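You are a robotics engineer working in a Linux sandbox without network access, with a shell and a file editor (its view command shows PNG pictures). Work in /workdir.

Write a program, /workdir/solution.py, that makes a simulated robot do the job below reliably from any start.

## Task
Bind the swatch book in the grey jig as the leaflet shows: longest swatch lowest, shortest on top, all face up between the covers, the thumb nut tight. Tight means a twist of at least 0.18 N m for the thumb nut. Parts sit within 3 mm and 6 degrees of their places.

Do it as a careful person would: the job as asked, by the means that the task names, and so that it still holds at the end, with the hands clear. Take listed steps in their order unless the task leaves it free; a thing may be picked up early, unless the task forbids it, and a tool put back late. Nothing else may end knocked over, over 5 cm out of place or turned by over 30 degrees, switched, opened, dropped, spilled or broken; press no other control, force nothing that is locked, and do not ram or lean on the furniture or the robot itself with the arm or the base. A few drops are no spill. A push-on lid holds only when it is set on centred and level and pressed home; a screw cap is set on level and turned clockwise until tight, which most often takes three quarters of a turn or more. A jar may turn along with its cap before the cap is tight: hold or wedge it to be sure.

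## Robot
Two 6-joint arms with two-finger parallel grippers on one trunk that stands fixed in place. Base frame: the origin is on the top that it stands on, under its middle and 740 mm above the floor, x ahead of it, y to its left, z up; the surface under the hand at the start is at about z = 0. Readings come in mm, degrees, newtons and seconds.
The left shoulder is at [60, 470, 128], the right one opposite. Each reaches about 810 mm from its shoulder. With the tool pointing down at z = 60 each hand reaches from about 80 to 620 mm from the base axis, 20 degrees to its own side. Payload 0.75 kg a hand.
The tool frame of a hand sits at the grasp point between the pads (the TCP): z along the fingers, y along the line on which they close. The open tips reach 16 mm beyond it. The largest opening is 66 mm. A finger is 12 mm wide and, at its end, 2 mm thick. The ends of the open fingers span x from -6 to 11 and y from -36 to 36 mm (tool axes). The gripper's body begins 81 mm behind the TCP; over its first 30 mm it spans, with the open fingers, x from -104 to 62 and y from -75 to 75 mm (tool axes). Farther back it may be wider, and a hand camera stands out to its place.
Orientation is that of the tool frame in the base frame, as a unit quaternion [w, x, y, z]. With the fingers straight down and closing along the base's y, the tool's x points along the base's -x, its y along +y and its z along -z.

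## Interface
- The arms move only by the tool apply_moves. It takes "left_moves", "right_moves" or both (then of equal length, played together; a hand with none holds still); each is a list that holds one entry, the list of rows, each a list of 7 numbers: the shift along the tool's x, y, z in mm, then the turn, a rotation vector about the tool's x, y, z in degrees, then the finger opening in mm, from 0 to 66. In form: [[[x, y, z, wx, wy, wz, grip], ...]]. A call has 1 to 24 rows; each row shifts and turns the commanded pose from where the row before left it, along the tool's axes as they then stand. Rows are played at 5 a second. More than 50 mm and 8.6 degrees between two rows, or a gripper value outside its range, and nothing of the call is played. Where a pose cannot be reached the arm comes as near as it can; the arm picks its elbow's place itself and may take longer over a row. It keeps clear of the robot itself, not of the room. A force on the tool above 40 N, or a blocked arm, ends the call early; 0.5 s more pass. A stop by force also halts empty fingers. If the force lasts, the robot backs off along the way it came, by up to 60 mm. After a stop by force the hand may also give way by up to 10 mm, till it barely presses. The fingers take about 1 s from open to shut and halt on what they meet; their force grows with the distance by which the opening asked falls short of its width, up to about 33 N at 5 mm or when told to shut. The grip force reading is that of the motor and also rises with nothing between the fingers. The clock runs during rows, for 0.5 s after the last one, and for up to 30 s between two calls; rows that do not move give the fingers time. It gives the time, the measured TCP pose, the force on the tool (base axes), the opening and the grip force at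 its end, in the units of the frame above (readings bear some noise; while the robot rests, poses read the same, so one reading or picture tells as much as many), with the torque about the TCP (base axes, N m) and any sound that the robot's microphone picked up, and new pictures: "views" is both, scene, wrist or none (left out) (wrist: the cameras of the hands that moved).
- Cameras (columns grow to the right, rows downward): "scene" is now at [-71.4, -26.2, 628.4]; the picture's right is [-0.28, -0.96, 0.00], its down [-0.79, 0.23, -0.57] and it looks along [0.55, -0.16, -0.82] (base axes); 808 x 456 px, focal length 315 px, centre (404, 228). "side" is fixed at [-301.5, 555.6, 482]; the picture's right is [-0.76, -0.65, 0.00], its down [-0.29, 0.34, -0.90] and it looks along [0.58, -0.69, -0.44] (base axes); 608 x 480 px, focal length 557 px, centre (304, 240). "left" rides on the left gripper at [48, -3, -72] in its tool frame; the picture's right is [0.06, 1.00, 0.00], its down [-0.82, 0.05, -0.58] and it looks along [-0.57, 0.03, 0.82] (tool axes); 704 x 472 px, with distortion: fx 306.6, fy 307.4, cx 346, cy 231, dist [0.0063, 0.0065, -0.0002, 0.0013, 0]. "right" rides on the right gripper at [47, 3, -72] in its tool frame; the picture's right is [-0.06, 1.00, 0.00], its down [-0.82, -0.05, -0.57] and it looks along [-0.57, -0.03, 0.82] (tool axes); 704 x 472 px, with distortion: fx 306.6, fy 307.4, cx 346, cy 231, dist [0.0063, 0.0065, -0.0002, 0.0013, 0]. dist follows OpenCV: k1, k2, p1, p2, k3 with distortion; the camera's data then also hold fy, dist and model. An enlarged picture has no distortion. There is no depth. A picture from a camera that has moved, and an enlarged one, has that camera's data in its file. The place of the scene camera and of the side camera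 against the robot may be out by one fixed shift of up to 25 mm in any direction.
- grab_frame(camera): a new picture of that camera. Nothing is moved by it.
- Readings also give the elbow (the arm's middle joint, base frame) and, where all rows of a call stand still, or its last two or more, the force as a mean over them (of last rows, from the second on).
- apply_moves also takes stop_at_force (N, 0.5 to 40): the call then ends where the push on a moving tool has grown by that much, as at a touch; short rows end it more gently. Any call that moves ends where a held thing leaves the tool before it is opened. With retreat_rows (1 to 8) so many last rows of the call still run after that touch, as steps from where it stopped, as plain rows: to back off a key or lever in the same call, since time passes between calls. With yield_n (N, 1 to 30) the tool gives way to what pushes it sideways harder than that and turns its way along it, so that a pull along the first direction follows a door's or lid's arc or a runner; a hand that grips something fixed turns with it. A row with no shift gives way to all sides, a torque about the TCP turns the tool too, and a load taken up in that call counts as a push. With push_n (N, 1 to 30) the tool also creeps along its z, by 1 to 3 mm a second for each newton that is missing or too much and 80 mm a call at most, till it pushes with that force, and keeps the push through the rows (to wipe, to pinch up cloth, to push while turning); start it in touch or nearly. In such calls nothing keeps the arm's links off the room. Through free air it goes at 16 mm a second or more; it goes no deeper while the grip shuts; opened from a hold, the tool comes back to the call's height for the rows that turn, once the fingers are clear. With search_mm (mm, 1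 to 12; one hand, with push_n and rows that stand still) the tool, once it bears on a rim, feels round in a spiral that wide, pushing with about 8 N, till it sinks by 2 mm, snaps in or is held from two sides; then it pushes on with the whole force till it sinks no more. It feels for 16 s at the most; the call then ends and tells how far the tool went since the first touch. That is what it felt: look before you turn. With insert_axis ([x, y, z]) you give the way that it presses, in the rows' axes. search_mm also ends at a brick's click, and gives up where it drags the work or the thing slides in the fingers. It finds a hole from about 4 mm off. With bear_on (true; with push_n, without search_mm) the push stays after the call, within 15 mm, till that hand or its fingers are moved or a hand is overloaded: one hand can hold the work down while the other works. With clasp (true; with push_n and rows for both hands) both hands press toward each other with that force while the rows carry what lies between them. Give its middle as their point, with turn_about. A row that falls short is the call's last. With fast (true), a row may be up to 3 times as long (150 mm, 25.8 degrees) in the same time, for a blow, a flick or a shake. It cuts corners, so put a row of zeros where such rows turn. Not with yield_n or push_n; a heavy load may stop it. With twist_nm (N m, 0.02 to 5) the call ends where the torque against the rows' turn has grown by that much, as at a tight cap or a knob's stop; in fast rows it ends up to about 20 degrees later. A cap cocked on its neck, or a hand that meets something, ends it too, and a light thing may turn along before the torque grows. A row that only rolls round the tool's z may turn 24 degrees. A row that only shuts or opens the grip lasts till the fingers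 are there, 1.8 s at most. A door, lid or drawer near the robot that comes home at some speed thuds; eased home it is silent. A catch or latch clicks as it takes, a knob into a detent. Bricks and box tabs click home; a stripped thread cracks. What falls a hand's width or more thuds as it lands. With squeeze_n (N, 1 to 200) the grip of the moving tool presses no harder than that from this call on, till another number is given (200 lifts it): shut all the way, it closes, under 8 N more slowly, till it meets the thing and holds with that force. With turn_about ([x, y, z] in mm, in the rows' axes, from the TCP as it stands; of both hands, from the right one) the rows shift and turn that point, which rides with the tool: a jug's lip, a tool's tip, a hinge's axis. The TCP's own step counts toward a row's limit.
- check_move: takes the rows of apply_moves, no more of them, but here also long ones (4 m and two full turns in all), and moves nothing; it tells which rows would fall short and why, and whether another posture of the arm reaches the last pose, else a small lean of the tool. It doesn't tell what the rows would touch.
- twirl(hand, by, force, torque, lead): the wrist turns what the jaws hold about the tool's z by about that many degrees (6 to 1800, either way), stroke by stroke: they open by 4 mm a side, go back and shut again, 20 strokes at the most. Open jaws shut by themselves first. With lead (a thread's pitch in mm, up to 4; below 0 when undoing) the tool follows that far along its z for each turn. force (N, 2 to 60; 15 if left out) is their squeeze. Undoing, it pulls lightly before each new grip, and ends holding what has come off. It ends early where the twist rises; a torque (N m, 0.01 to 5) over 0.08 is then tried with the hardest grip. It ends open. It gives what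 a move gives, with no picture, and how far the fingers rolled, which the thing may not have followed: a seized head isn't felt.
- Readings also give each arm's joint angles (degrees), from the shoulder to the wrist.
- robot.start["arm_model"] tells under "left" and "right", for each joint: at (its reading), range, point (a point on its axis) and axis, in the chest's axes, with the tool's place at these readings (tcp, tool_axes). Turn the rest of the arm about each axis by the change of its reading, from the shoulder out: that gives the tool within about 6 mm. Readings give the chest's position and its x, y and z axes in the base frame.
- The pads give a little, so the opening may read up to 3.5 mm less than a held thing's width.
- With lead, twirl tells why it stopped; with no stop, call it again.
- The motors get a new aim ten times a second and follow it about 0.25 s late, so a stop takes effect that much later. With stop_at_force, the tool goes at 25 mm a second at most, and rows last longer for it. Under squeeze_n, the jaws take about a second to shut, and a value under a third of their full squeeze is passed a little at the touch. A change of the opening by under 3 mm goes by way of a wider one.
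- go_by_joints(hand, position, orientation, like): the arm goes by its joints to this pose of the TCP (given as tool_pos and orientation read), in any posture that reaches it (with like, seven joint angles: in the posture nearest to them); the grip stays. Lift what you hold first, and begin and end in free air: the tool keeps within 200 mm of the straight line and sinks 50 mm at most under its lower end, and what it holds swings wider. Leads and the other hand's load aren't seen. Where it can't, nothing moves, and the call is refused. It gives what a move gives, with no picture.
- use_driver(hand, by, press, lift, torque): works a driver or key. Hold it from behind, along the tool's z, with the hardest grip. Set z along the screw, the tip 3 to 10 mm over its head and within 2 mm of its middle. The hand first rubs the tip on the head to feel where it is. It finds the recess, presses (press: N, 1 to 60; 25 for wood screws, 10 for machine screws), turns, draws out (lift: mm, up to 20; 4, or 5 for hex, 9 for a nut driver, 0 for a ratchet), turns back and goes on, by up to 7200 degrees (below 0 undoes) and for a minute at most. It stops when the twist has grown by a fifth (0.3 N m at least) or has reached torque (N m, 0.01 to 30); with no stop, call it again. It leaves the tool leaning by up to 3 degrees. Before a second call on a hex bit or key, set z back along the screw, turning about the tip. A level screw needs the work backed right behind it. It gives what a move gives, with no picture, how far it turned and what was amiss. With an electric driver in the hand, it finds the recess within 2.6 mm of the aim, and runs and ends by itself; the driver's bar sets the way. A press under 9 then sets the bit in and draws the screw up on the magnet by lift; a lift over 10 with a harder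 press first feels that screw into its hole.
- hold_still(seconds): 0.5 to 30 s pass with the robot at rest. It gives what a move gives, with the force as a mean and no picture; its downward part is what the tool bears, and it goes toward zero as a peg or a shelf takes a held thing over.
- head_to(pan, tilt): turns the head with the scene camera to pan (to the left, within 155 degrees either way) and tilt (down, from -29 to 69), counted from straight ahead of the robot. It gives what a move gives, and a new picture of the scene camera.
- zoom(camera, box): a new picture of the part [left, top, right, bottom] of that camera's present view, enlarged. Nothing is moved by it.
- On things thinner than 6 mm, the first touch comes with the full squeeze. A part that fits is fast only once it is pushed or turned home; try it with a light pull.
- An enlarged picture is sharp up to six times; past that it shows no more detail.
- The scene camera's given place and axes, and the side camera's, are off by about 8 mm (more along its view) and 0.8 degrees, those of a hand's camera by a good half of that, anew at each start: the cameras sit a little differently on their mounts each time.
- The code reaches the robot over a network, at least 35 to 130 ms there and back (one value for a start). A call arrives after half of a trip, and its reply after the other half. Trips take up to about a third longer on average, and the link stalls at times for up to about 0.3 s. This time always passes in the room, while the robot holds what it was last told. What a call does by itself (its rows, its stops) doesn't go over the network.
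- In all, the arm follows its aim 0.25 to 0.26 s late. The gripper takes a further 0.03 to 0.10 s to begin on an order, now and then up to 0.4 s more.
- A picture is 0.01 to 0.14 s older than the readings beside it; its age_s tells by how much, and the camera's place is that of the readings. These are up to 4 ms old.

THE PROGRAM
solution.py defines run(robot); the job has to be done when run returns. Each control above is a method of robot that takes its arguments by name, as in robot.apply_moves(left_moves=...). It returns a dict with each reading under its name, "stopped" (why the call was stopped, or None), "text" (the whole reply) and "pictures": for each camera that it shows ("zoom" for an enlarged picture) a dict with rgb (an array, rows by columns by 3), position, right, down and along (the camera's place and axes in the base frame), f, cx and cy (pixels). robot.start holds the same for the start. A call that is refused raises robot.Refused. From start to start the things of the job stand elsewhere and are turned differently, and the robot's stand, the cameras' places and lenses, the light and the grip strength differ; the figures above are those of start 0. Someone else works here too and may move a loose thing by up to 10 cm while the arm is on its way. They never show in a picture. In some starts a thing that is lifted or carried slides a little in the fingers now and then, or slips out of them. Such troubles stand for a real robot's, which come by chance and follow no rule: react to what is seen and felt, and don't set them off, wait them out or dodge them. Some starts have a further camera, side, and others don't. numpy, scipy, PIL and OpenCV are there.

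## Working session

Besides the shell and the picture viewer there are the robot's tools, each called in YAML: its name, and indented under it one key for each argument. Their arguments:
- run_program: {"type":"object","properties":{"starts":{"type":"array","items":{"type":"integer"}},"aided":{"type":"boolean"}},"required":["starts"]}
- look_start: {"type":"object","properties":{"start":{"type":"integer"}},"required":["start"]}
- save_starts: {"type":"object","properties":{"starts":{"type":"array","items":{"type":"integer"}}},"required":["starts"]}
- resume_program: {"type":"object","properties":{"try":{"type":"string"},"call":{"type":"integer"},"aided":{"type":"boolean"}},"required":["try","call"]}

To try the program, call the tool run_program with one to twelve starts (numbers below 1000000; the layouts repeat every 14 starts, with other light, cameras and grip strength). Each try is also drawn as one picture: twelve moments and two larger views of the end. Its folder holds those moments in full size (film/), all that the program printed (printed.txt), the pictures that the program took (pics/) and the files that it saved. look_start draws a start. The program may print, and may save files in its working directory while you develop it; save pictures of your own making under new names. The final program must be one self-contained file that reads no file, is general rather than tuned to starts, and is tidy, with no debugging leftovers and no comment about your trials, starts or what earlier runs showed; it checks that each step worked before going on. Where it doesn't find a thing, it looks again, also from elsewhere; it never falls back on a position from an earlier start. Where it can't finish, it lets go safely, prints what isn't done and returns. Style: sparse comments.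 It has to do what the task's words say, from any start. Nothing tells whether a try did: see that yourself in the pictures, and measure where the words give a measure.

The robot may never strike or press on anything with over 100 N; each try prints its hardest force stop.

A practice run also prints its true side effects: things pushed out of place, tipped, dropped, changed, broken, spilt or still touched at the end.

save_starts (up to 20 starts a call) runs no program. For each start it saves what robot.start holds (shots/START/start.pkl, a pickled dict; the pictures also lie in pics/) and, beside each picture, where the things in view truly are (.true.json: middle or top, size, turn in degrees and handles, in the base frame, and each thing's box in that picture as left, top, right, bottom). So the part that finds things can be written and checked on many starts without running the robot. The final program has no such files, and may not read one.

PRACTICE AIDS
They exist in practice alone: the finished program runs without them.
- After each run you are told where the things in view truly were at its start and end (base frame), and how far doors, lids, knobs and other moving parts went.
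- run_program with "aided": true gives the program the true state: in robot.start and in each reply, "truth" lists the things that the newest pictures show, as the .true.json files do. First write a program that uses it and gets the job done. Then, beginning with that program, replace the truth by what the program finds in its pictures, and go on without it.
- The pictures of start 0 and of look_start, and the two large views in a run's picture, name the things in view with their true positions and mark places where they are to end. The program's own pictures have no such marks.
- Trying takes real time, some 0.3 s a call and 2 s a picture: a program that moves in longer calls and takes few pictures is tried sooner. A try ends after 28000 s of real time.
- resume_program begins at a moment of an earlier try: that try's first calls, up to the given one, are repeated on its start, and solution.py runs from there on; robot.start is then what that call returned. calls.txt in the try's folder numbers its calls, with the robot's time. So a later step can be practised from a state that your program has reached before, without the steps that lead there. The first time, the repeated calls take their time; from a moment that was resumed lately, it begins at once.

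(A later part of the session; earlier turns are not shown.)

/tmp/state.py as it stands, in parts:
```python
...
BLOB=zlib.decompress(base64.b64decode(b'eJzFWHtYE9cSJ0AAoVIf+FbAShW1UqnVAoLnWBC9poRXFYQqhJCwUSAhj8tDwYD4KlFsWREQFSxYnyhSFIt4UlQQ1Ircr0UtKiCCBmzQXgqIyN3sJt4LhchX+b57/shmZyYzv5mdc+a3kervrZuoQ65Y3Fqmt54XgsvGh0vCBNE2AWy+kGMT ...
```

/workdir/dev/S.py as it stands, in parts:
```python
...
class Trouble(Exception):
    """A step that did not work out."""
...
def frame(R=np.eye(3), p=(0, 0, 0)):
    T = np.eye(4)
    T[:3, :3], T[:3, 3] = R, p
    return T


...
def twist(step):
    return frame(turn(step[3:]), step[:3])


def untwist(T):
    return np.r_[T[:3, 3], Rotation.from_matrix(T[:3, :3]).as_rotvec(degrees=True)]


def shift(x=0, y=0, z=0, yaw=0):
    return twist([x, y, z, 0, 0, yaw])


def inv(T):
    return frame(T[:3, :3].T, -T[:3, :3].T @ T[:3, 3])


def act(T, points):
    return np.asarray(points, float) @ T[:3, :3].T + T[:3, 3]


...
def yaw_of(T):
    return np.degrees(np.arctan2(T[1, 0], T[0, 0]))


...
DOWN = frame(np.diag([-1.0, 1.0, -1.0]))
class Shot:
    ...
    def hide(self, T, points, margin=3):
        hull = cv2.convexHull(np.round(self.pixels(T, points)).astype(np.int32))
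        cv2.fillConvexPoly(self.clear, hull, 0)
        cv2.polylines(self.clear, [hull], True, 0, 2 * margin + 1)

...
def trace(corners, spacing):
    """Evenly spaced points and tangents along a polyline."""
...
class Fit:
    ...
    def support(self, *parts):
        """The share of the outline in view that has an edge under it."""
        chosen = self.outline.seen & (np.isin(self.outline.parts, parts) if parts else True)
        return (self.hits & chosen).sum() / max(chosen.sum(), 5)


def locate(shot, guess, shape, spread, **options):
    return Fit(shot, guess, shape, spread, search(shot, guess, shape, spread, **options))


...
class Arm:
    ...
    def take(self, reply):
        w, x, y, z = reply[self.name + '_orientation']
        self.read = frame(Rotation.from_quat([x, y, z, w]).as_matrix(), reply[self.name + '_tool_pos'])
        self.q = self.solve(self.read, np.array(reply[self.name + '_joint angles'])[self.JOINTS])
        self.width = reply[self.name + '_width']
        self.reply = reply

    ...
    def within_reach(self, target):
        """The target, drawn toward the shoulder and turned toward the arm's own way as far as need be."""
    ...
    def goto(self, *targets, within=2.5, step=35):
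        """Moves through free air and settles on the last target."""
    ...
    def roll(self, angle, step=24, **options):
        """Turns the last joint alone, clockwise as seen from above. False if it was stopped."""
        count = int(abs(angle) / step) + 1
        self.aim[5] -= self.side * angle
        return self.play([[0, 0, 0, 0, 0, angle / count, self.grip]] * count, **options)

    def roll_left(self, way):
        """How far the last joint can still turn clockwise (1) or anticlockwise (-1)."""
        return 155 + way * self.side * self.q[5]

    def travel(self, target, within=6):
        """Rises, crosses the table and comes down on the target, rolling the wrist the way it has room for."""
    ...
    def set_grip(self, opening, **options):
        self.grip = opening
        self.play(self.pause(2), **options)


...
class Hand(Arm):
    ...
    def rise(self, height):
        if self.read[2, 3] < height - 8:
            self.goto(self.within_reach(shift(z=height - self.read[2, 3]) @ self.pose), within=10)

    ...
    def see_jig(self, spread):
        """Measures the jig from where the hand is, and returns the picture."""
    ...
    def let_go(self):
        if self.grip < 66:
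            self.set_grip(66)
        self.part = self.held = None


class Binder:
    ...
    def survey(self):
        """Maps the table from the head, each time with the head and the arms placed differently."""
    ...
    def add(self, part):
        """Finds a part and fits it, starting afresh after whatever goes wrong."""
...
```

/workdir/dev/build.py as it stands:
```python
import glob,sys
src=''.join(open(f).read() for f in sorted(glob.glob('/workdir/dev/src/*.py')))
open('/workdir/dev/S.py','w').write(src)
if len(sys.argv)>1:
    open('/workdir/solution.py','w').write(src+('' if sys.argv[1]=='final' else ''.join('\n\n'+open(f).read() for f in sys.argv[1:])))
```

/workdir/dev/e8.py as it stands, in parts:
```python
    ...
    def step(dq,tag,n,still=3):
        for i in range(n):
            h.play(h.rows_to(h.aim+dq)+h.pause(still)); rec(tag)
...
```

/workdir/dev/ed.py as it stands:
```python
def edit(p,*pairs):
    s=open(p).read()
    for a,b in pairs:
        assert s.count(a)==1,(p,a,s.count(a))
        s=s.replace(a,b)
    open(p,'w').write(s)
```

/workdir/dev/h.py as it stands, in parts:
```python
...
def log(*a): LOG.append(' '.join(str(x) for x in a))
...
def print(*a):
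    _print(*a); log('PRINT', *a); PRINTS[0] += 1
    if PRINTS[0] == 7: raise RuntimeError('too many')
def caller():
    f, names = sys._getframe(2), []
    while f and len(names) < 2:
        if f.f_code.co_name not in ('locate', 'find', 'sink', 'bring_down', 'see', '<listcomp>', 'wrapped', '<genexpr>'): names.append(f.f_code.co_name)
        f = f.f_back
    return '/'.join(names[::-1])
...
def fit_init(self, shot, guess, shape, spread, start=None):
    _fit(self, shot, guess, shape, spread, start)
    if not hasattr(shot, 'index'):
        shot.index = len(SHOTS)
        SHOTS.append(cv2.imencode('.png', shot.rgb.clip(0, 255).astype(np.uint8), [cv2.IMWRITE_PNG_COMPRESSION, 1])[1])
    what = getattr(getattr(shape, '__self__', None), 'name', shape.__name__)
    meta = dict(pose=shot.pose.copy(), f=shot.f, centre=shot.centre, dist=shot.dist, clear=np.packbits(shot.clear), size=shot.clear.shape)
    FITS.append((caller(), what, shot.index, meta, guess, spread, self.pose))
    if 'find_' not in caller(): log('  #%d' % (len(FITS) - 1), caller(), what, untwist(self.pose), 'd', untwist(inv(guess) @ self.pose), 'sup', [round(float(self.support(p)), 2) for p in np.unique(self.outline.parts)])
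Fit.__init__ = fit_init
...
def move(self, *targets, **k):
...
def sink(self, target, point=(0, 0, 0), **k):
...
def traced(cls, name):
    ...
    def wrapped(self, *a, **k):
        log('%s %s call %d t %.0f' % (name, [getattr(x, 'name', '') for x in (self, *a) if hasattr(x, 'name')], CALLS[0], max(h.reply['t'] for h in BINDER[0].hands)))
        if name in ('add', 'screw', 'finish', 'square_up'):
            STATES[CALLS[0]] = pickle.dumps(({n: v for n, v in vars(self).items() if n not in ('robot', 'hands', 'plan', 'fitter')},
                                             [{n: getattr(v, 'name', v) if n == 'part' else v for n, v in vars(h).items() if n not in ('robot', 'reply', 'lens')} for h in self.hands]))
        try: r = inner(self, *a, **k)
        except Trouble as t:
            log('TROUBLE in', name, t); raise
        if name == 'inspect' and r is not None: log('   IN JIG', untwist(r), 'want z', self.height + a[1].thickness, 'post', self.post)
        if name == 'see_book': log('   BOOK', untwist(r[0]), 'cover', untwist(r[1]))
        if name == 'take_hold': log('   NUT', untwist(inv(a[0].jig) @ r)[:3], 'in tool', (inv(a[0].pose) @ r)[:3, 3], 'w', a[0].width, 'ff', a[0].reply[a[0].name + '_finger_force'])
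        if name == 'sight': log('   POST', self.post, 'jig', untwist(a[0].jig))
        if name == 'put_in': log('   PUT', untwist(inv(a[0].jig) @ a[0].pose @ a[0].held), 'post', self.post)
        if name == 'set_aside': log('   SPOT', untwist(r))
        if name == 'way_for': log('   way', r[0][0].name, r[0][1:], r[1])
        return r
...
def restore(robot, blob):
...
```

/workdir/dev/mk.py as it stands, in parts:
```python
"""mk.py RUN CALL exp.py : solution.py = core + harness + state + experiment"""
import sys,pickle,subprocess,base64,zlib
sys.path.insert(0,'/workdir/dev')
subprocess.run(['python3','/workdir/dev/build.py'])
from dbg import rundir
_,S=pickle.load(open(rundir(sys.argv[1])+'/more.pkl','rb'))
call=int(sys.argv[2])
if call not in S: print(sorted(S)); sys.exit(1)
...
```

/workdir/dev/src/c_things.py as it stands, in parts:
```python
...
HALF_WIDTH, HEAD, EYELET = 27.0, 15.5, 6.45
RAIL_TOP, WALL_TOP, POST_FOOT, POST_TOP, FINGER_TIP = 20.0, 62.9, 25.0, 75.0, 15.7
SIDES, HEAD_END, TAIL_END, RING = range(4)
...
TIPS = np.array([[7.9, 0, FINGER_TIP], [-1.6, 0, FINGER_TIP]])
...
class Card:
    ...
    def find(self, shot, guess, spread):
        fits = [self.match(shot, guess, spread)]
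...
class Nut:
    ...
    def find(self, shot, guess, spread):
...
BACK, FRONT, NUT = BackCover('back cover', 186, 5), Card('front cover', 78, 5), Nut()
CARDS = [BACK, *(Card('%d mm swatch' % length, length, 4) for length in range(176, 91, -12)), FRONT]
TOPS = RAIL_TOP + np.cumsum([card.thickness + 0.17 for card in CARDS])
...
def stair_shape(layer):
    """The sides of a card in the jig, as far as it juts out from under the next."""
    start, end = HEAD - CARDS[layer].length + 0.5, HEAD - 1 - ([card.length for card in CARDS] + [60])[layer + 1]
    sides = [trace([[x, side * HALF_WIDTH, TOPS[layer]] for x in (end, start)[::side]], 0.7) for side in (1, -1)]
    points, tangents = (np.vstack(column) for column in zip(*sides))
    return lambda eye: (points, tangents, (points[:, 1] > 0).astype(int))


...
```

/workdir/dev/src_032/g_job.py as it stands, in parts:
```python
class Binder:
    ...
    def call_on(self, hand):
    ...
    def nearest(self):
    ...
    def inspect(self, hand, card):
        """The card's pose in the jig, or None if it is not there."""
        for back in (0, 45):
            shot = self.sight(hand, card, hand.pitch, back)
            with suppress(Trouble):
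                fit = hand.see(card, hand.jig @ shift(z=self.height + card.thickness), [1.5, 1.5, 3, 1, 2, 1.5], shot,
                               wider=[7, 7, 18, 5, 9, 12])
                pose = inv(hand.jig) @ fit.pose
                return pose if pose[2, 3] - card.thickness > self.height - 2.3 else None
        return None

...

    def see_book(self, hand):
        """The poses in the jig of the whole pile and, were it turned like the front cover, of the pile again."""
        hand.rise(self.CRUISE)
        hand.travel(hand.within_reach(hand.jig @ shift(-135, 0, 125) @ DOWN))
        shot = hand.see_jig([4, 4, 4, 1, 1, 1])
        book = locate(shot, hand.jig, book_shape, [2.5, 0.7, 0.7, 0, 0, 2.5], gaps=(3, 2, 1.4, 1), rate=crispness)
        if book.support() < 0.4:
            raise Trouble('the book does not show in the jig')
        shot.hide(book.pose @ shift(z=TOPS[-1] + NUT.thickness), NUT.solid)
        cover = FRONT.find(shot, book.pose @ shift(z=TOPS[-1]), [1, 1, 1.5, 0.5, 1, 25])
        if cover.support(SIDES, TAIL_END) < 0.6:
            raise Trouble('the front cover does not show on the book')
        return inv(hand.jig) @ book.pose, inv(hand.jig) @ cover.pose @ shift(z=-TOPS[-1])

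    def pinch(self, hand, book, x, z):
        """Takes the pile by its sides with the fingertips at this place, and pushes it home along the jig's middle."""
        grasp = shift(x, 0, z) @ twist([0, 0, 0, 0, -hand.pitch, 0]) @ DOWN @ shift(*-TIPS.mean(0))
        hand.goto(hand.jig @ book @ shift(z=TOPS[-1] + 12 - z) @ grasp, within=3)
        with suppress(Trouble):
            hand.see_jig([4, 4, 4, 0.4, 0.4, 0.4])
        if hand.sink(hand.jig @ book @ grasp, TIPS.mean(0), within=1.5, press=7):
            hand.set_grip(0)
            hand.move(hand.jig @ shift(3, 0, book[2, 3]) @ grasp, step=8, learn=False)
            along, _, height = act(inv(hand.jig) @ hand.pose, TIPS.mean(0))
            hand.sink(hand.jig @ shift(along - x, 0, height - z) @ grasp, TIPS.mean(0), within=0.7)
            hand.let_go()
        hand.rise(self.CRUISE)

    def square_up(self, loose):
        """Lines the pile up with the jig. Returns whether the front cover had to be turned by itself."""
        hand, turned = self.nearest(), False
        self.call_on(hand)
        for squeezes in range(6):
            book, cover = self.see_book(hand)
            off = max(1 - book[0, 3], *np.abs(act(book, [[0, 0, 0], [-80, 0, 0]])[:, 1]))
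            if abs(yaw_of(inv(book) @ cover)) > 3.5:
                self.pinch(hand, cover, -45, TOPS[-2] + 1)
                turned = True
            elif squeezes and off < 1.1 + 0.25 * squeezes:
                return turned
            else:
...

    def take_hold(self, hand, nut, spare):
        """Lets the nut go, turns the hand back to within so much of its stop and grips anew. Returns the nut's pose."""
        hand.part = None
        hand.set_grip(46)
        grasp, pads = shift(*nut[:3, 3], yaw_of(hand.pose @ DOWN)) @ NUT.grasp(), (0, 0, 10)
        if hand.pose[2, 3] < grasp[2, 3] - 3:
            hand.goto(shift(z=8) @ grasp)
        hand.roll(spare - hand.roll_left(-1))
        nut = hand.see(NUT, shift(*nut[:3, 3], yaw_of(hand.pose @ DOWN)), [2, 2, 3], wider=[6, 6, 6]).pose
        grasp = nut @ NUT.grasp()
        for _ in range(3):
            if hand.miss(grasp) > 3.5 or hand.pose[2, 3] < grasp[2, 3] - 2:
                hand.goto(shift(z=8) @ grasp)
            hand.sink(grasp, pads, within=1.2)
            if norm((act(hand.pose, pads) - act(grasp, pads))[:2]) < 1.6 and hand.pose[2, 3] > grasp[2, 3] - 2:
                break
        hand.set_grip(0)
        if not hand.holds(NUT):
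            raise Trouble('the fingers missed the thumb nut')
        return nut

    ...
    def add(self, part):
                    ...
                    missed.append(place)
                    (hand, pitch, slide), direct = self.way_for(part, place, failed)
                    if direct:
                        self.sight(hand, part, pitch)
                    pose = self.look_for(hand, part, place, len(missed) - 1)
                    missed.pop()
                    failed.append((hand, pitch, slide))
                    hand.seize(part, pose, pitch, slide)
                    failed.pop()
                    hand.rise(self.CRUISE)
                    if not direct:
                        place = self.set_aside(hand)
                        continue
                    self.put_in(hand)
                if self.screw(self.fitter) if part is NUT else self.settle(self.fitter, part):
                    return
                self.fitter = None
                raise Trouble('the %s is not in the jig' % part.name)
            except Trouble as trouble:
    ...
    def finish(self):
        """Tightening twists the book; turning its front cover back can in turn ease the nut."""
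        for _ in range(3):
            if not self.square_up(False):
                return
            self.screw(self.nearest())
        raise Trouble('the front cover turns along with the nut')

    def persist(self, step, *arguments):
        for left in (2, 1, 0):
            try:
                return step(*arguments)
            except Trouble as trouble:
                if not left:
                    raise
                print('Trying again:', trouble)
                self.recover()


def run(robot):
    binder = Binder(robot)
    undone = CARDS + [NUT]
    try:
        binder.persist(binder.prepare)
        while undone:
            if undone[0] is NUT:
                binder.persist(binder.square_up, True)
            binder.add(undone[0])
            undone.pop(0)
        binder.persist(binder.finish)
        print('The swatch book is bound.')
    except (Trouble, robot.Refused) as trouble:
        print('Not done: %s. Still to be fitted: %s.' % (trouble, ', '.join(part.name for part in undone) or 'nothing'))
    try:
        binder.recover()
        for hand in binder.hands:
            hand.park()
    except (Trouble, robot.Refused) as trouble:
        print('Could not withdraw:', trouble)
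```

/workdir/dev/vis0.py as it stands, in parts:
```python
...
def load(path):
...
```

View /workdir/pics/m.png

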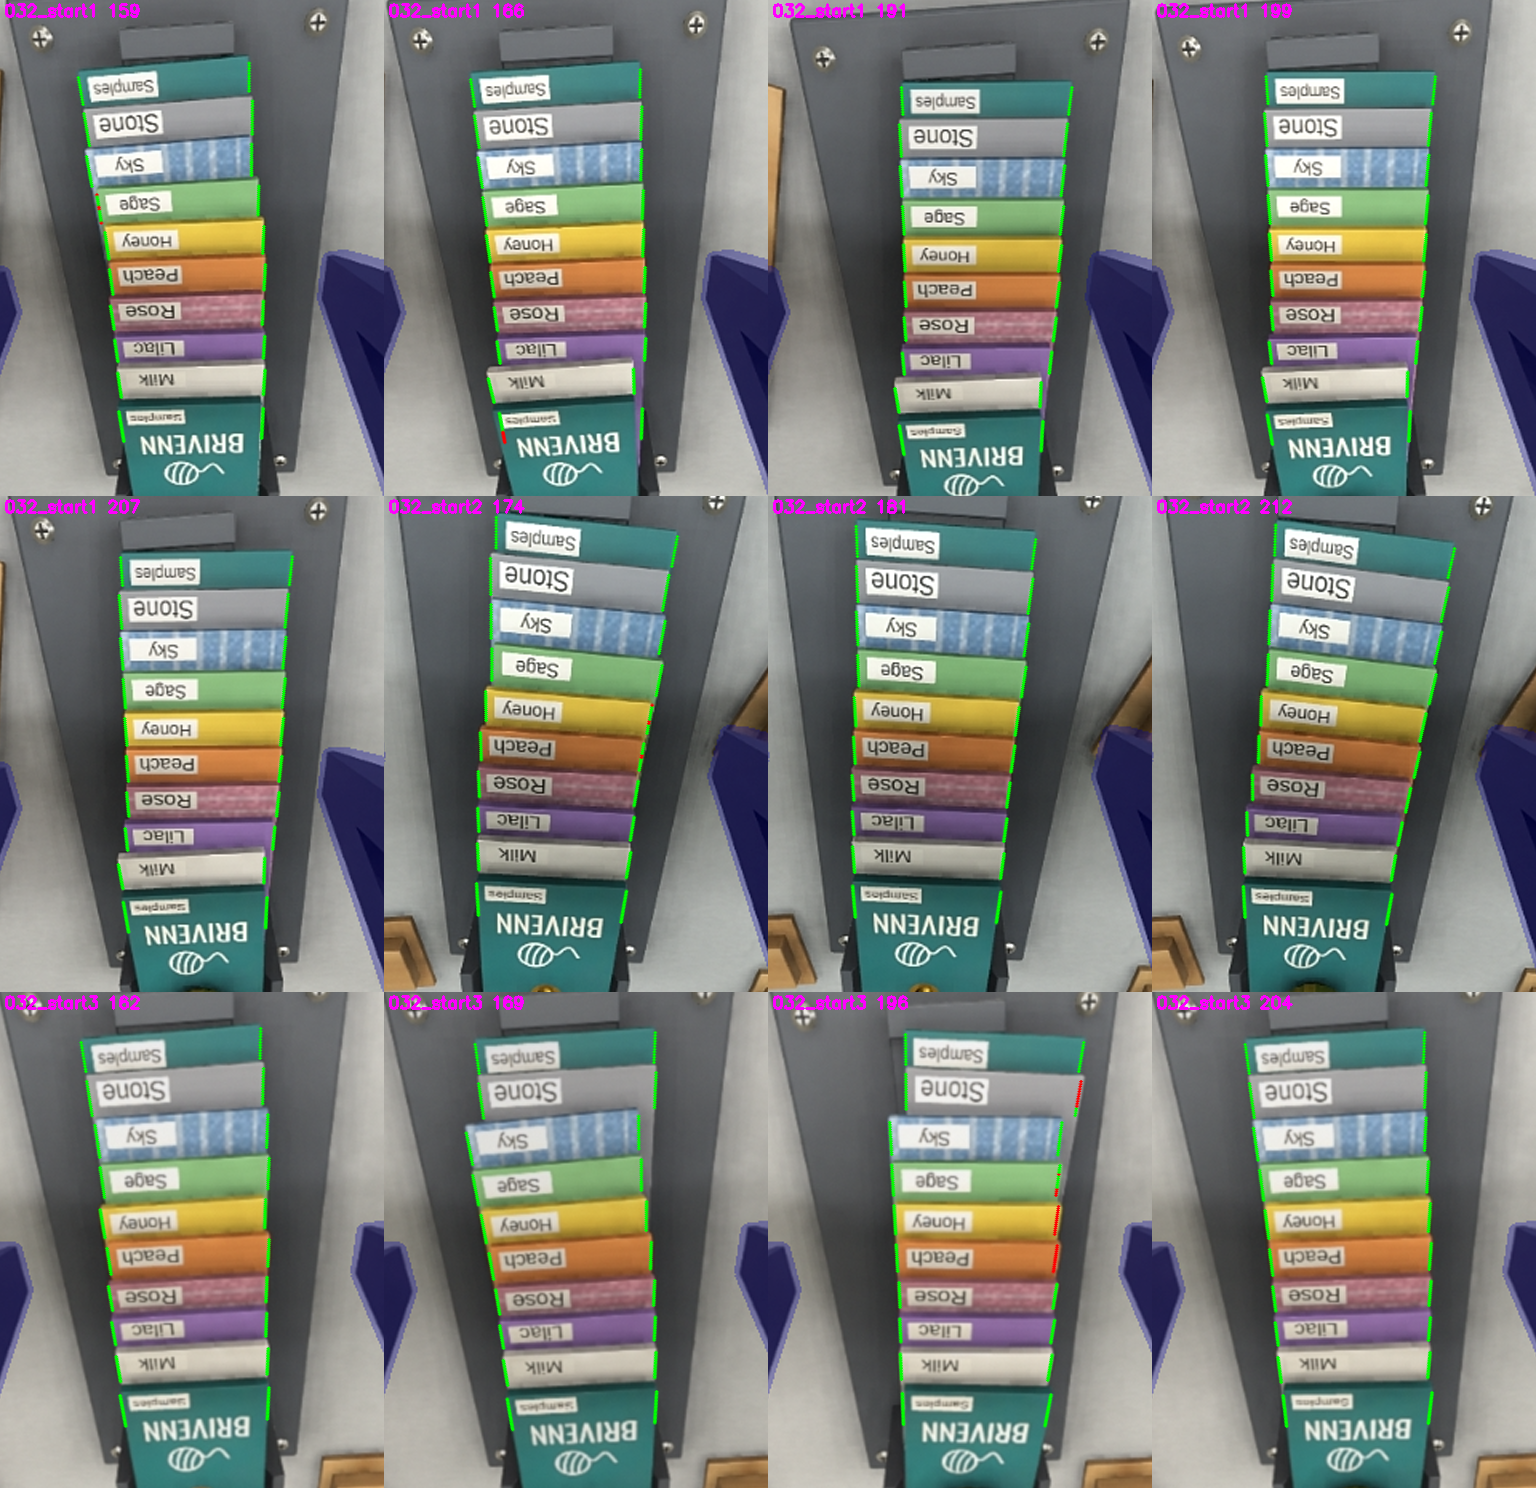

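```bash
cd /workdir/dev; python3 - <<'E'
from ed import edit
edit('src/c_things.py',
("""    \"\"\"The sides of a card in the jig, as far as it juts out from under the next.\"\"\"
    start, end = HEAD - CARDS[layer].length + 0.5, HEAD - 1 - ([card.length for card in CARDS] + [60])[layer + 1]
    sides = [trace([[x, side * HALF_WIDTH, TOPS[layer]] for x in (end, start)[::side]], 0.7) for side in (1, -1)]
    points, tangents = (np.vstack(column) for column in zip(*sides))
    return lambda eye: (points, tangents, (points[:, 1] > 0).astype(int))
""","""    \"\"\"The sides of a card in the jig as far as it juts out from under the next, and the lowest card's tail.\"\"\"
    tail, covered = HEAD - CARDS[layer].length, HEAD - CARDS[layer + 1].length - 1
    corners = [(covered, HALF_WIDTH), (tail, HALF_WIDTH), (tail, -HALF_WIDTH), (covered, -HALF_WIDTH)]
    points, tangents = trace([[*corner, TOPS[layer]] for corner in corners], 0.7)
    side = np.abs(tangents[:, 0]) > 0.5
    keep = side | ((layer == 0) & (points[:, 1] > 7))
    return lambda eye: (points[keep], tangents[keep], np.where(side, SIDES, TAIL_END)[keep])
"""))
s=open('src/g_job.py').read()
a=s.index("    def see_book(self, hand):"); b=s.index("    def take_hold(self")
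s=s[:a]+'''    def see_book(self, hand):
        """The pose of each card of the pile in the jig's frame."""
        hand.lean = hand.jig_lean
        hand.rise(self.CRUISE)
        hand.travel(hand.within_reach(hand.jig @ shift(-135, 0, 125) @ DOWN))
        shot = hand.see_jig([4, 4, 4, 1, 1, 1])
        shot.hide(hand.jig @ shift(z=TOPS[-1] + NUT.thickness), NUT.solid)
        cover = FRONT.find(shot, hand.jig @ shift(z=TOPS[-1]), [2, 1.5, 1.5, 0.5, 1, 25])
        post = hand.jig @ shift(*(inv(hand.jig) @ cover.pose)[:2, 3])
        fits = [locate(shot, post, stair_shape(layer), [2 * (layer == 0), 0.2, 0.3, 0, 0, 3], gaps=(2, 1.4, 1, 0.7), count=200)
                for layer in range(len(CARDS) - 1)]
        if cover.support(SIDES, TAIL_END) < 0.6 or np.mean([fit.support() for fit in fits]) < 0.7:
            raise Trouble('the book does not show in the jig')
        return [inv(hand.jig) @ fit.pose for fit in (*fits, cover)]

    def pinch(self, hand, poses, layer):
        """Squeezes a card of the pile in line with its neighbours, and pushes them home along the jig's middle."""
        x, z = max(HEAD + 10 - CARDS[layer:layer + 3][-1].length, -100), max(TOPS[layer] - 6, RAIL_TOP + 2)
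        grasp = shift(x, 0, z) @ twist([0, 0, 0, 0, -hand.pitch, 0]) @ DOWN @ shift(*-TIPS.mean(0))
        yaws = [yaw_of(pose) for card, pose in zip(CARDS[layer:], poses[layer:]) if HEAD - card.length < x + 6]
        pile = shift(*poses[layer][:2, 3], 0, (min(yaws) + max(yaws)) / 2)
        hand.goto(hand.jig @ pile @ shift(z=TOPS[-1] + 12 - z) @ grasp, within=3)
        with suppress(Trouble):
            hand.see_jig([4, 4, 4, 0.4, 0.4, 0.4])
        if hand.sink(hand.jig @ pile @ grasp, TIPS.mean(0), within=1.5, press=7):
            hand.set_grip(0)
            hand.move(hand.jig @ shift(3) @ grasp, step=8, learn=False)
            along, _, height = act(inv(hand.jig) @ hand.pose, TIPS.mean(0))
            hand.sink(hand.jig @ shift(along - x, 0, height - z) @ grasp, TIPS.mean(0), within=0.7)
            hand.let_go()
        hand.rise(self.CRUISE)

    def square_up(self):
        """Lines the cards up with the jig, from the lowest up. Returns whether any was turned against the others."""
        hand, turned = self.nearest(), False
        self.call_on(hand)
        for squeezes in range(8):
            poses = self.see_book(hand)
            offs = [max(abs((pose @ card.middle)[1, 3]), 0.4 * abs(yaw_of(pose))) for card, pose in zip(CARDS, poses)]
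            offs[0] = max(offs[0], 1.2 - poses[0][0, 3])
            askew = np.flatnonzero(np.array(offs) > 1.2 + 0.15 * squeezes)
            if not len(askew):
                return turned
            self.pinch(hand, poses, askew[0])
            turned |= askew[0] > 0
        raise Trouble('the book does not lie square in the jig')

'''+s[b:]
s=s.replace("binder.persist(binder.square_up, True)","binder.persist(binder.square_up)").replace("self.square_up(False)","self.square_up()")
s=s.replace("def persist(self, step, *arguments):","def persist(self, step):").replace("return step(*arguments)","return step()")
s=s.replace("        for back in (0, 45):\n            shot = self.sight","        for back in (80, 0) if card is BACK else (0, 45):\n            shot = self.sight")
s=s.replace("""                    failed.pop()
""","""                    failed.pop()
                    self.cards = [card for card in self.cards if card[1] is not place]
""")
open('src/g_job.py','w').write(s)
edit('h.py',("""log('   BOOK', untwist(r[0]), 'cover', untwist(r[1]))""","""log('   BOOK x %.1f post' % r[0][0, 3], r[-1][:2, 3], 'yaws', np.array([yaw_of(p) for p in r]), 'mid', np.array([(p @ c.middle)[1, 3] for p, c in zip(r, CARDS)]))"""),
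("""    if 'find_' not in caller(): log(""","""    if 'find_' not in caller() and what != '<lambda>': log("""))
E
cat > e15.py <<'E'
def experiment(robot):
    b = restore(robot, BLOB); h = next(h for h in b.hands if h.part)
    def state(tag):
        r = robot.grab_frame(camera='side' if 'side' in robot.start['pictures'] else 'scene'); t = {x['name']: x for x in r['truth']}
        log('  ', tag, 'q6 %.1f' % h.q[5], 'M', h.reply[h.name + '_moment'], 'F', h.reply[h.name + '_wrist_force'], 'w', h.width, [(k[:5], *t[k]['centre'], t[k]['yaw']) for k in t if 'cover' in k or 'nut' in k])
    def resists(angle, step, twist_nm):
        return not h.roll(angle, step, twist_nm=twist_nm) and 'torque' in h.reply['stopped']
    nut = h.pose @ h.held
    resists(min(h.roll_left(1), 90), 14, 0.1)
    for _ in range(12):
        nut = b.take_hold(h, nut, 0)
        top = (inv(h.jig) @ nut)[2, 3]
        if resists(h.roll_left(1), 14, 0.08) and top - NUT.thickness < b.height + 3: break
    state('seated')
    for stroke in range(3):
        nut = b.take_hold(h, nut, 35)
        state('held')
        for k in range(16):
            ok = h.roll(7.9, 4, twist_nm=0.7)
            state('roll %d' % k)
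            if not ok: return
E
python3 - <<'E'
import pickle
for s in (4,3,2):
    print(s, sorted(pickle.load(open(f'/workdir/runs/032_start{s}/more.pkl','rb'))[1]))
E
grep -n "^screw" ../runs/032_start{2,3,4}/log.txt
```

```text
4 [14, 65, 110, 166, 214, 254, 307, 348, 394, 451, 491, 522, 578, 681]
3 [14, 65, 108, 152, 194, 234, 278, 321, 384, 422, 461, 490, 538, 613]
2 [14, 58, 117, 158, 209, 254, 296, 345, 395, 436, 517, 551, 613, 713, 756, 758]
../runs/032_start2/log.txt:461:screw ['left'] call 613 t 890
../runs/032_start3/log.txt:419:screw ['right'] call 538 t 774
../runs/032_start4/log.txt:422:screw ['right'] call 578 t 831
```

```bash
cd /workdir/dev; python3 mk.py 032_start4 578 e15.py; sed -n 575,582p ../runs/032_start4/calls.txt | cut -c1-150
```

```text
575 828.6 s apply_moves
576 829.6 s apply_moves
577 830.6 s apply_moves
578 830.7 s zoom
579 834.8 s apply_moves
580 836.4 s apply_moves
581 839.6 s apply_moves
582 839.7 s zoom
```

resume_program:
  try: "032_start4"
  call: 578
  aided: true

```text
start 4: the program ran to its end; ended at 835 s after 5 calls; force stops 0; side effects: none; picture: runs/033_start4/film.png
truly, at the start (base frame, mm): back cover middle [409.0, 121.0, 43.0], turned 4.0 degrees; grey swatch middle [244.0, -279.0, 18.0], turned -93.0 degrees; blue swatch middle [206.0, 235.0, 18.0], turned -67.0 degrees; green swatch middle [276.0, 80.0, 18.0], turned -67.0 degrees; yellow swatch middle [255.0, -450.0, 18.0], turned -93.0 degrees; orange swatch middle [190.0, 320.0, 18.0], turned -67.0 degrees; pink swatch middle [278.0, -195.0, 18.0], turned -93.0 degrees; purple swatch middle [276.0, -365.0, 18.0], turned -93.0 degrees; white swatch middle [271.0, 170.0, 18.0], turned -67.0 degrees; front cover middle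 [453.0, -240.0, 19.0], turned -170.0 degrees; thumb nut middle [468.0, -334.0, 8.0], turned -98.0 degrees; card rest middle [409.0, 121.0, 8.0], turned 4.0 degrees; card rest middle [242.0, -321.0, 8.0], turned -93.0 degrees; card rest middle [222.0, 196.0, 8.0], turned -67.0 degrees; card rest middle [453.0, -240.0, 8.0], turned -170.0 degrees; leaflet middle [640.0, 11.0, 133.0], turned -89.0 degrees
truly, at the end (base frame, mm): back cover middle [297.0, -50.0, 47.0], turned -90.0 degrees; grey swatch middle [301.0, -50.0, 27.0], turned -90.0 degrees; blue swatch middle [307.0, -50.0, 31.0], turned -90.0 degrees; green swatch middle [313.0, -49.0, 35.0], turned -90.0 degrees; yellow swatch middle [320.0, -50.0, 39.0], turned -89.0 degrees; orange swatch middle [325.0, -49.0, 43.0], turned -91.0 degrees; pink swatch middle [332.0, -50.0, 48.0], turned -90.0 degrees; purple swatch middle [338.0, -50.0, 52.0], turned -89.0 degrees; white swatch middle [344.0, -50.0, 56.0], turned -89.0 degrees; front cover middle [352.0, -50.0, 60.0], turned -91.0 degrees; thumb nut middle [387.0, -38.0, 70.0], turned -119.0 degrees; card rest middle [409.0, 121.0, 8.0], turned 4.0 degrees; card rest middle [451.0, -241.0, 8.0], turned -170.0 degrees; leaflet middle [640.0, 11.0, 133.0], turned -89.0 degrees; rolled sock middle [322.0, 485.0, 22.0], turned -23.0 degrees; rolled sock middle [250.0, 485.0, 22.0], turned -90.0 degrees

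           ~~~~~~~~^^^^^^^^^^^^^^^^^^^^^^^^^^
  File "solution.py", line 851, in see
    raise Trouble('the %s is not where it was' % part.name)
<run_path>.Trouble: the thumb nut is not where it was
```

```bash
cd /workdir/dev; cat > e15.py <<'E'
def experiment(robot):
    b = restore(robot, BLOB)
    for h in b.hands: h.take(robot.start)
    def screw(h):
        def state(tag):
            r = robot.grab_frame(camera='scene'); t = {x['name']: x for x in r['truth']}
            if 'thumb nut' not in t: t = {x['name']: x for x in robot.grab_frame(camera=h.name)['truth']}
            log('  ', tag, 'q6 %.1f' % h.q[5], 'M', h.reply[h.name + '_moment'], 'F', h.reply[h.name + '_wrist_force'], 'w', h.width, [(k[:5], *t[k]['centre'], t[k]['yaw']) for k in t if 'cover' in k or 'nut' in k])
        def resists(angle, step, twist_nm):
            return not h.roll(angle, step, twist_nm=twist_nm) and 'torque' in h.reply['stopped']
        nut = h.pose @ h.held
        resists(min(h.roll_left(1), 90), 14, 0.1)
        for _ in range(12):
            nut = b.take_hold(h, nut, 0)
            top = (inv(h.jig) @ nut)[2, 3]
            if resists(h.roll_left(1), 14, 0.08) and top - NUT.thickness < b.height + 3: break
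        state('seated')
        for stroke in range(3):
            nut = b.take_hold(h, nut, 35)
            state('held')
            for k in range(16):
                ok = h.roll(7.9, 4, twist_nm=0.7)
                state('roll %d' % k)
                if not ok: return True
        return True
    b.screw = screw
    b.survey()
    b.square_up()
    b.add(NUT)
E
python3 mk.py 032_start4 491 e15.py
```

```text
(no output)
```

resume_program:
  try: "032_start4"
  call: 491
  aided: true

```text
start 4: the program ran to its end; ended at 712 s after 7 calls; force stops 0; side effects: none; picture: runs/034_start4/film.png
truly, at the start (base frame, mm): back cover middle [409.0, 121.0, 43.0], turned 4.0 degrees; grey swatch middle [244.0, -279.0, 18.0], turned -93.0 degrees; blue swatch middle [206.0, 235.0, 18.0], turned -67.0 degrees; green swatch middle [276.0, 80.0, 18.0], turned -67.0 degrees; yellow swatch middle [255.0, -450.0, 18.0], turned -93.0 degrees; orange swatch middle [190.0, 320.0, 18.0], turned -67.0 degrees; pink swatch middle [278.0, -195.0, 18.0], turned -93.0 degrees; purple swatch middle [276.0, -365.0, 18.0], turned -93.0 degrees; white swatch middle [271.0, 170.0, 18.0], turned -67.0 degrees; front cover middle [453.0, -240.0, 19.0], turned -170.0 degrees; thumb nut middle [468.0, -334.0, 8.0], turned -98.0 degrees; card rest middle [409.0, 121.0, 8.0], turned 4.0 degrees; card rest middle [242.0, -321.0, 8.0], turned -93.0 degrees; card rest middle [222.0, 196.0, 8.0], turned -67.0 degrees; card rest middle [453.0, -240.0, 8.0], turned -170.0 degrees; leaflet middle [640.0, 11.0, 133.0], turned -89.0 degrees
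truly, at the end (base frame, mm): back cover middle [297.0, -50.0, 47.0], turned -90.0 degrees; grey swatch middle [301.0, -53.0, 27.0], turned -88.0 degrees; blue swatch middle [307.0, -53.0, 31.0], turned -88.0 degrees; green swatch middle [314.0, -51.0, 35.0], turned -89.0 degrees; yellow swatch middle [320.0, -49.0, 39.0], turned -91.0 degrees; orange swatch middle [325.0, -48.0, 43.0], turned -92.0 degrees; pink swatch middle [332.0, -49.0, 48.0], turned -90.0 degrees; purple swatch middle [337.0, -49.0, 52.0], turned -90.0 degrees; white swatch middle [344.0, -50.0, 56.0], turned -89.0 degrees; front cover middle [351.0, -50.0, 61.0], turned -90.0 degrees; thumb nut middle [468.0, -334.0, 8.0], turned -98.0 degrees; card rest middle [242.0, -321.0, 8.0], turned -93.0 degrees; card rest middle [222.0, 196.0, 8.0], turned -67.0 degrees; rolled sock middle [250.0, 485.0, 22.0], turned -90.0 degrees; rolled sock middle [322.0, 485.0, 22.0], turned -23.0 degrees; rolled face cloth middle [250.0, 560.0, 29.0], turned -23.0 degrees
^^^^^^^^^^^^^^^^^^^^^^^^^^^^^^^^^^^^^^^^^^^^^^^^^^^^^^^^^^^^^^^^^^^^^^^^^^^^^^^^^^^^^^^^^^^^^^^^^^^^^^^^^^^^^^^^^^^^^^^^^^^^^^^^^^^^
AttributeError: Can't get local object 'experiment.<locals>.screw'
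```

```bash
cd /workdir; grep -v "^  #\|sink\|mv " runs/034_start4/log.txt | cut -c1-250
```

```text
survey [] call 0 t 703
square_up [] call 7 t 710
Traceback (most recent call last):
  File "solution.py", line 1446, in run
    try: (globals().get('experiment') or _run)(Counting(robot))
         ~~~~~~~~~~~~~~~~~~~~~~~~~~~~~~~~~~~~~^^^^^^^^^^^^^^^^^
  File "solution.py", line 1496, in experiment
    b.square_up()
    ~~~~~~~~~~~^^
  File "solution.py", line 1423, in wrapped
    STATES[CALLS[0]] = pickle.dumps(({n: v for n, v in vars(self).items() if n not in ('robot', 'hands', 'plan', 'fitter')},
                       ~~~~~~~~~~~~^^^^^^^^^^^^^^^^^^^^^^^^^^^^^^^^^^^^^^^^^^^^^^^^^^^^^^^^^^^^^^^^^^^^^^^^^^^^^^^^^^^^^^^^^
AttributeError: Can't get local object 'experiment.<locals>.screw'

PRINT ^^^^^^^^^^^^^^^^^^^^^^^^^^^^^^^^^^^^^^^^^^^^^^^^^^^^^^^^^^^^^^^^^^^^^^^^^^^^^^^^^^^^^^^^^^^^^^^^^^^^^^^^^^^^^^^^^^^^^^^^^^^^^^^^^^^^
AttributeError: Can't get local object 'experiment.<locals>.screw'

END real 12 calls 7
```

```bash
cd /workdir/dev; sed -i 's/    b.screw = screw/    Binder.screw = lambda self, h: screw(h)/' e15.py; python3 mk.py 032_start4 491 e15.py
```

```text
(no output)
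```

resume_program:
  try: "032_start4"
  call: 491
  aided: true

```text
start 4: the program ran to its end; ended at 1016 s after 249 calls; force stops 0; side effects: swatch nut is still touched; picture: runs/035_start4/film.png
truly, at the start (base frame, mm): back cover middle [409.0, 121.0, 43.0], turned 4.0 degrees; grey swatch middle [244.0, -279.0, 18.0], turned -93.0 degrees; blue swatch middle [206.0, 235.0, 18.0], turned -67.0 degrees; green swatch middle [276.0, 80.0, 18.0], turned -67.0 degrees; yellow swatch middle [255.0, -450.0, 18.0], turned -93.0 degrees; orange swatch middle [190.0, 320.0, 18.0], turned -67.0 degrees; pink swatch middle [278.0, -195.0, 18.0], turned -93.0 degrees; purple swatch middle [276.0, -365.0, 18.0], turned -93.0 degrees; white swatch middle [271.0, 170.0, 18.0], turned -67.0 degrees; front cover middle [453.0, -240.0, 19.0], turned -170.0 degrees; thumb nut middle [468.0, -334.0, 8.0], turned -98.0 degrees; card rest middle [409.0, 121.0, 8.0], turned 4.0 degrees; card rest middle [242.0, -321.0, 8.0], turned -93.0 degrees; card rest middle [222.0, 196.0, 8.0], turned -67.0 degrees; card rest middle [453.0, -240.0, 8.0], turned -170.0 degrees; leaflet middle [640.0, 11.0, 133.0], turned -89.0 degrees
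truly, at the end (base frame, mm): back cover middle [298.0, -46.0, 47.0], turned -93.0 degrees; grey swatch middle [302.0, -46.0, 27.0], turned -93.0 degrees; blue swatch middle [308.0, -47.0, 31.0], turned -93.0 degrees; green swatch middle [314.0, -47.0, 35.0], turned -93.0 degrees; yellow swatch middle [321.0, -47.0, 40.0], turned -93.0 degrees; orange swatch middle [326.0, -47.0, 44.0], turned -93.0 degrees; pink swatch middle [332.0, -49.0, 48.0], turned -91.0 degrees; purple swatch middle [338.0, -49.0, 52.0], turned -91.0 degrees; white swatch middle [344.0, -49.0, 56.0], turned -91.0 degrees; front cover middle [351.0, -49.0, 61.0], turned -91.0 degrees; thumb nut middle [375.0, -50.0, 71.0], turned -91.0 degrees; card rest middle [409.0, 121.0, 8.0], turned 4.0 degrees; card rest middle [451.0, -241.0, 8.0], turned -170.0 degrees; leaflet middle [640.0, 11.0, 133.0], turned -89.0 degrees; rolled sock middle [322.0, 485.0, 22.0], turned -23.0 degrees; rolled sock middle [250.0, 485.0, 22.0], turned -90.0 degrees
```

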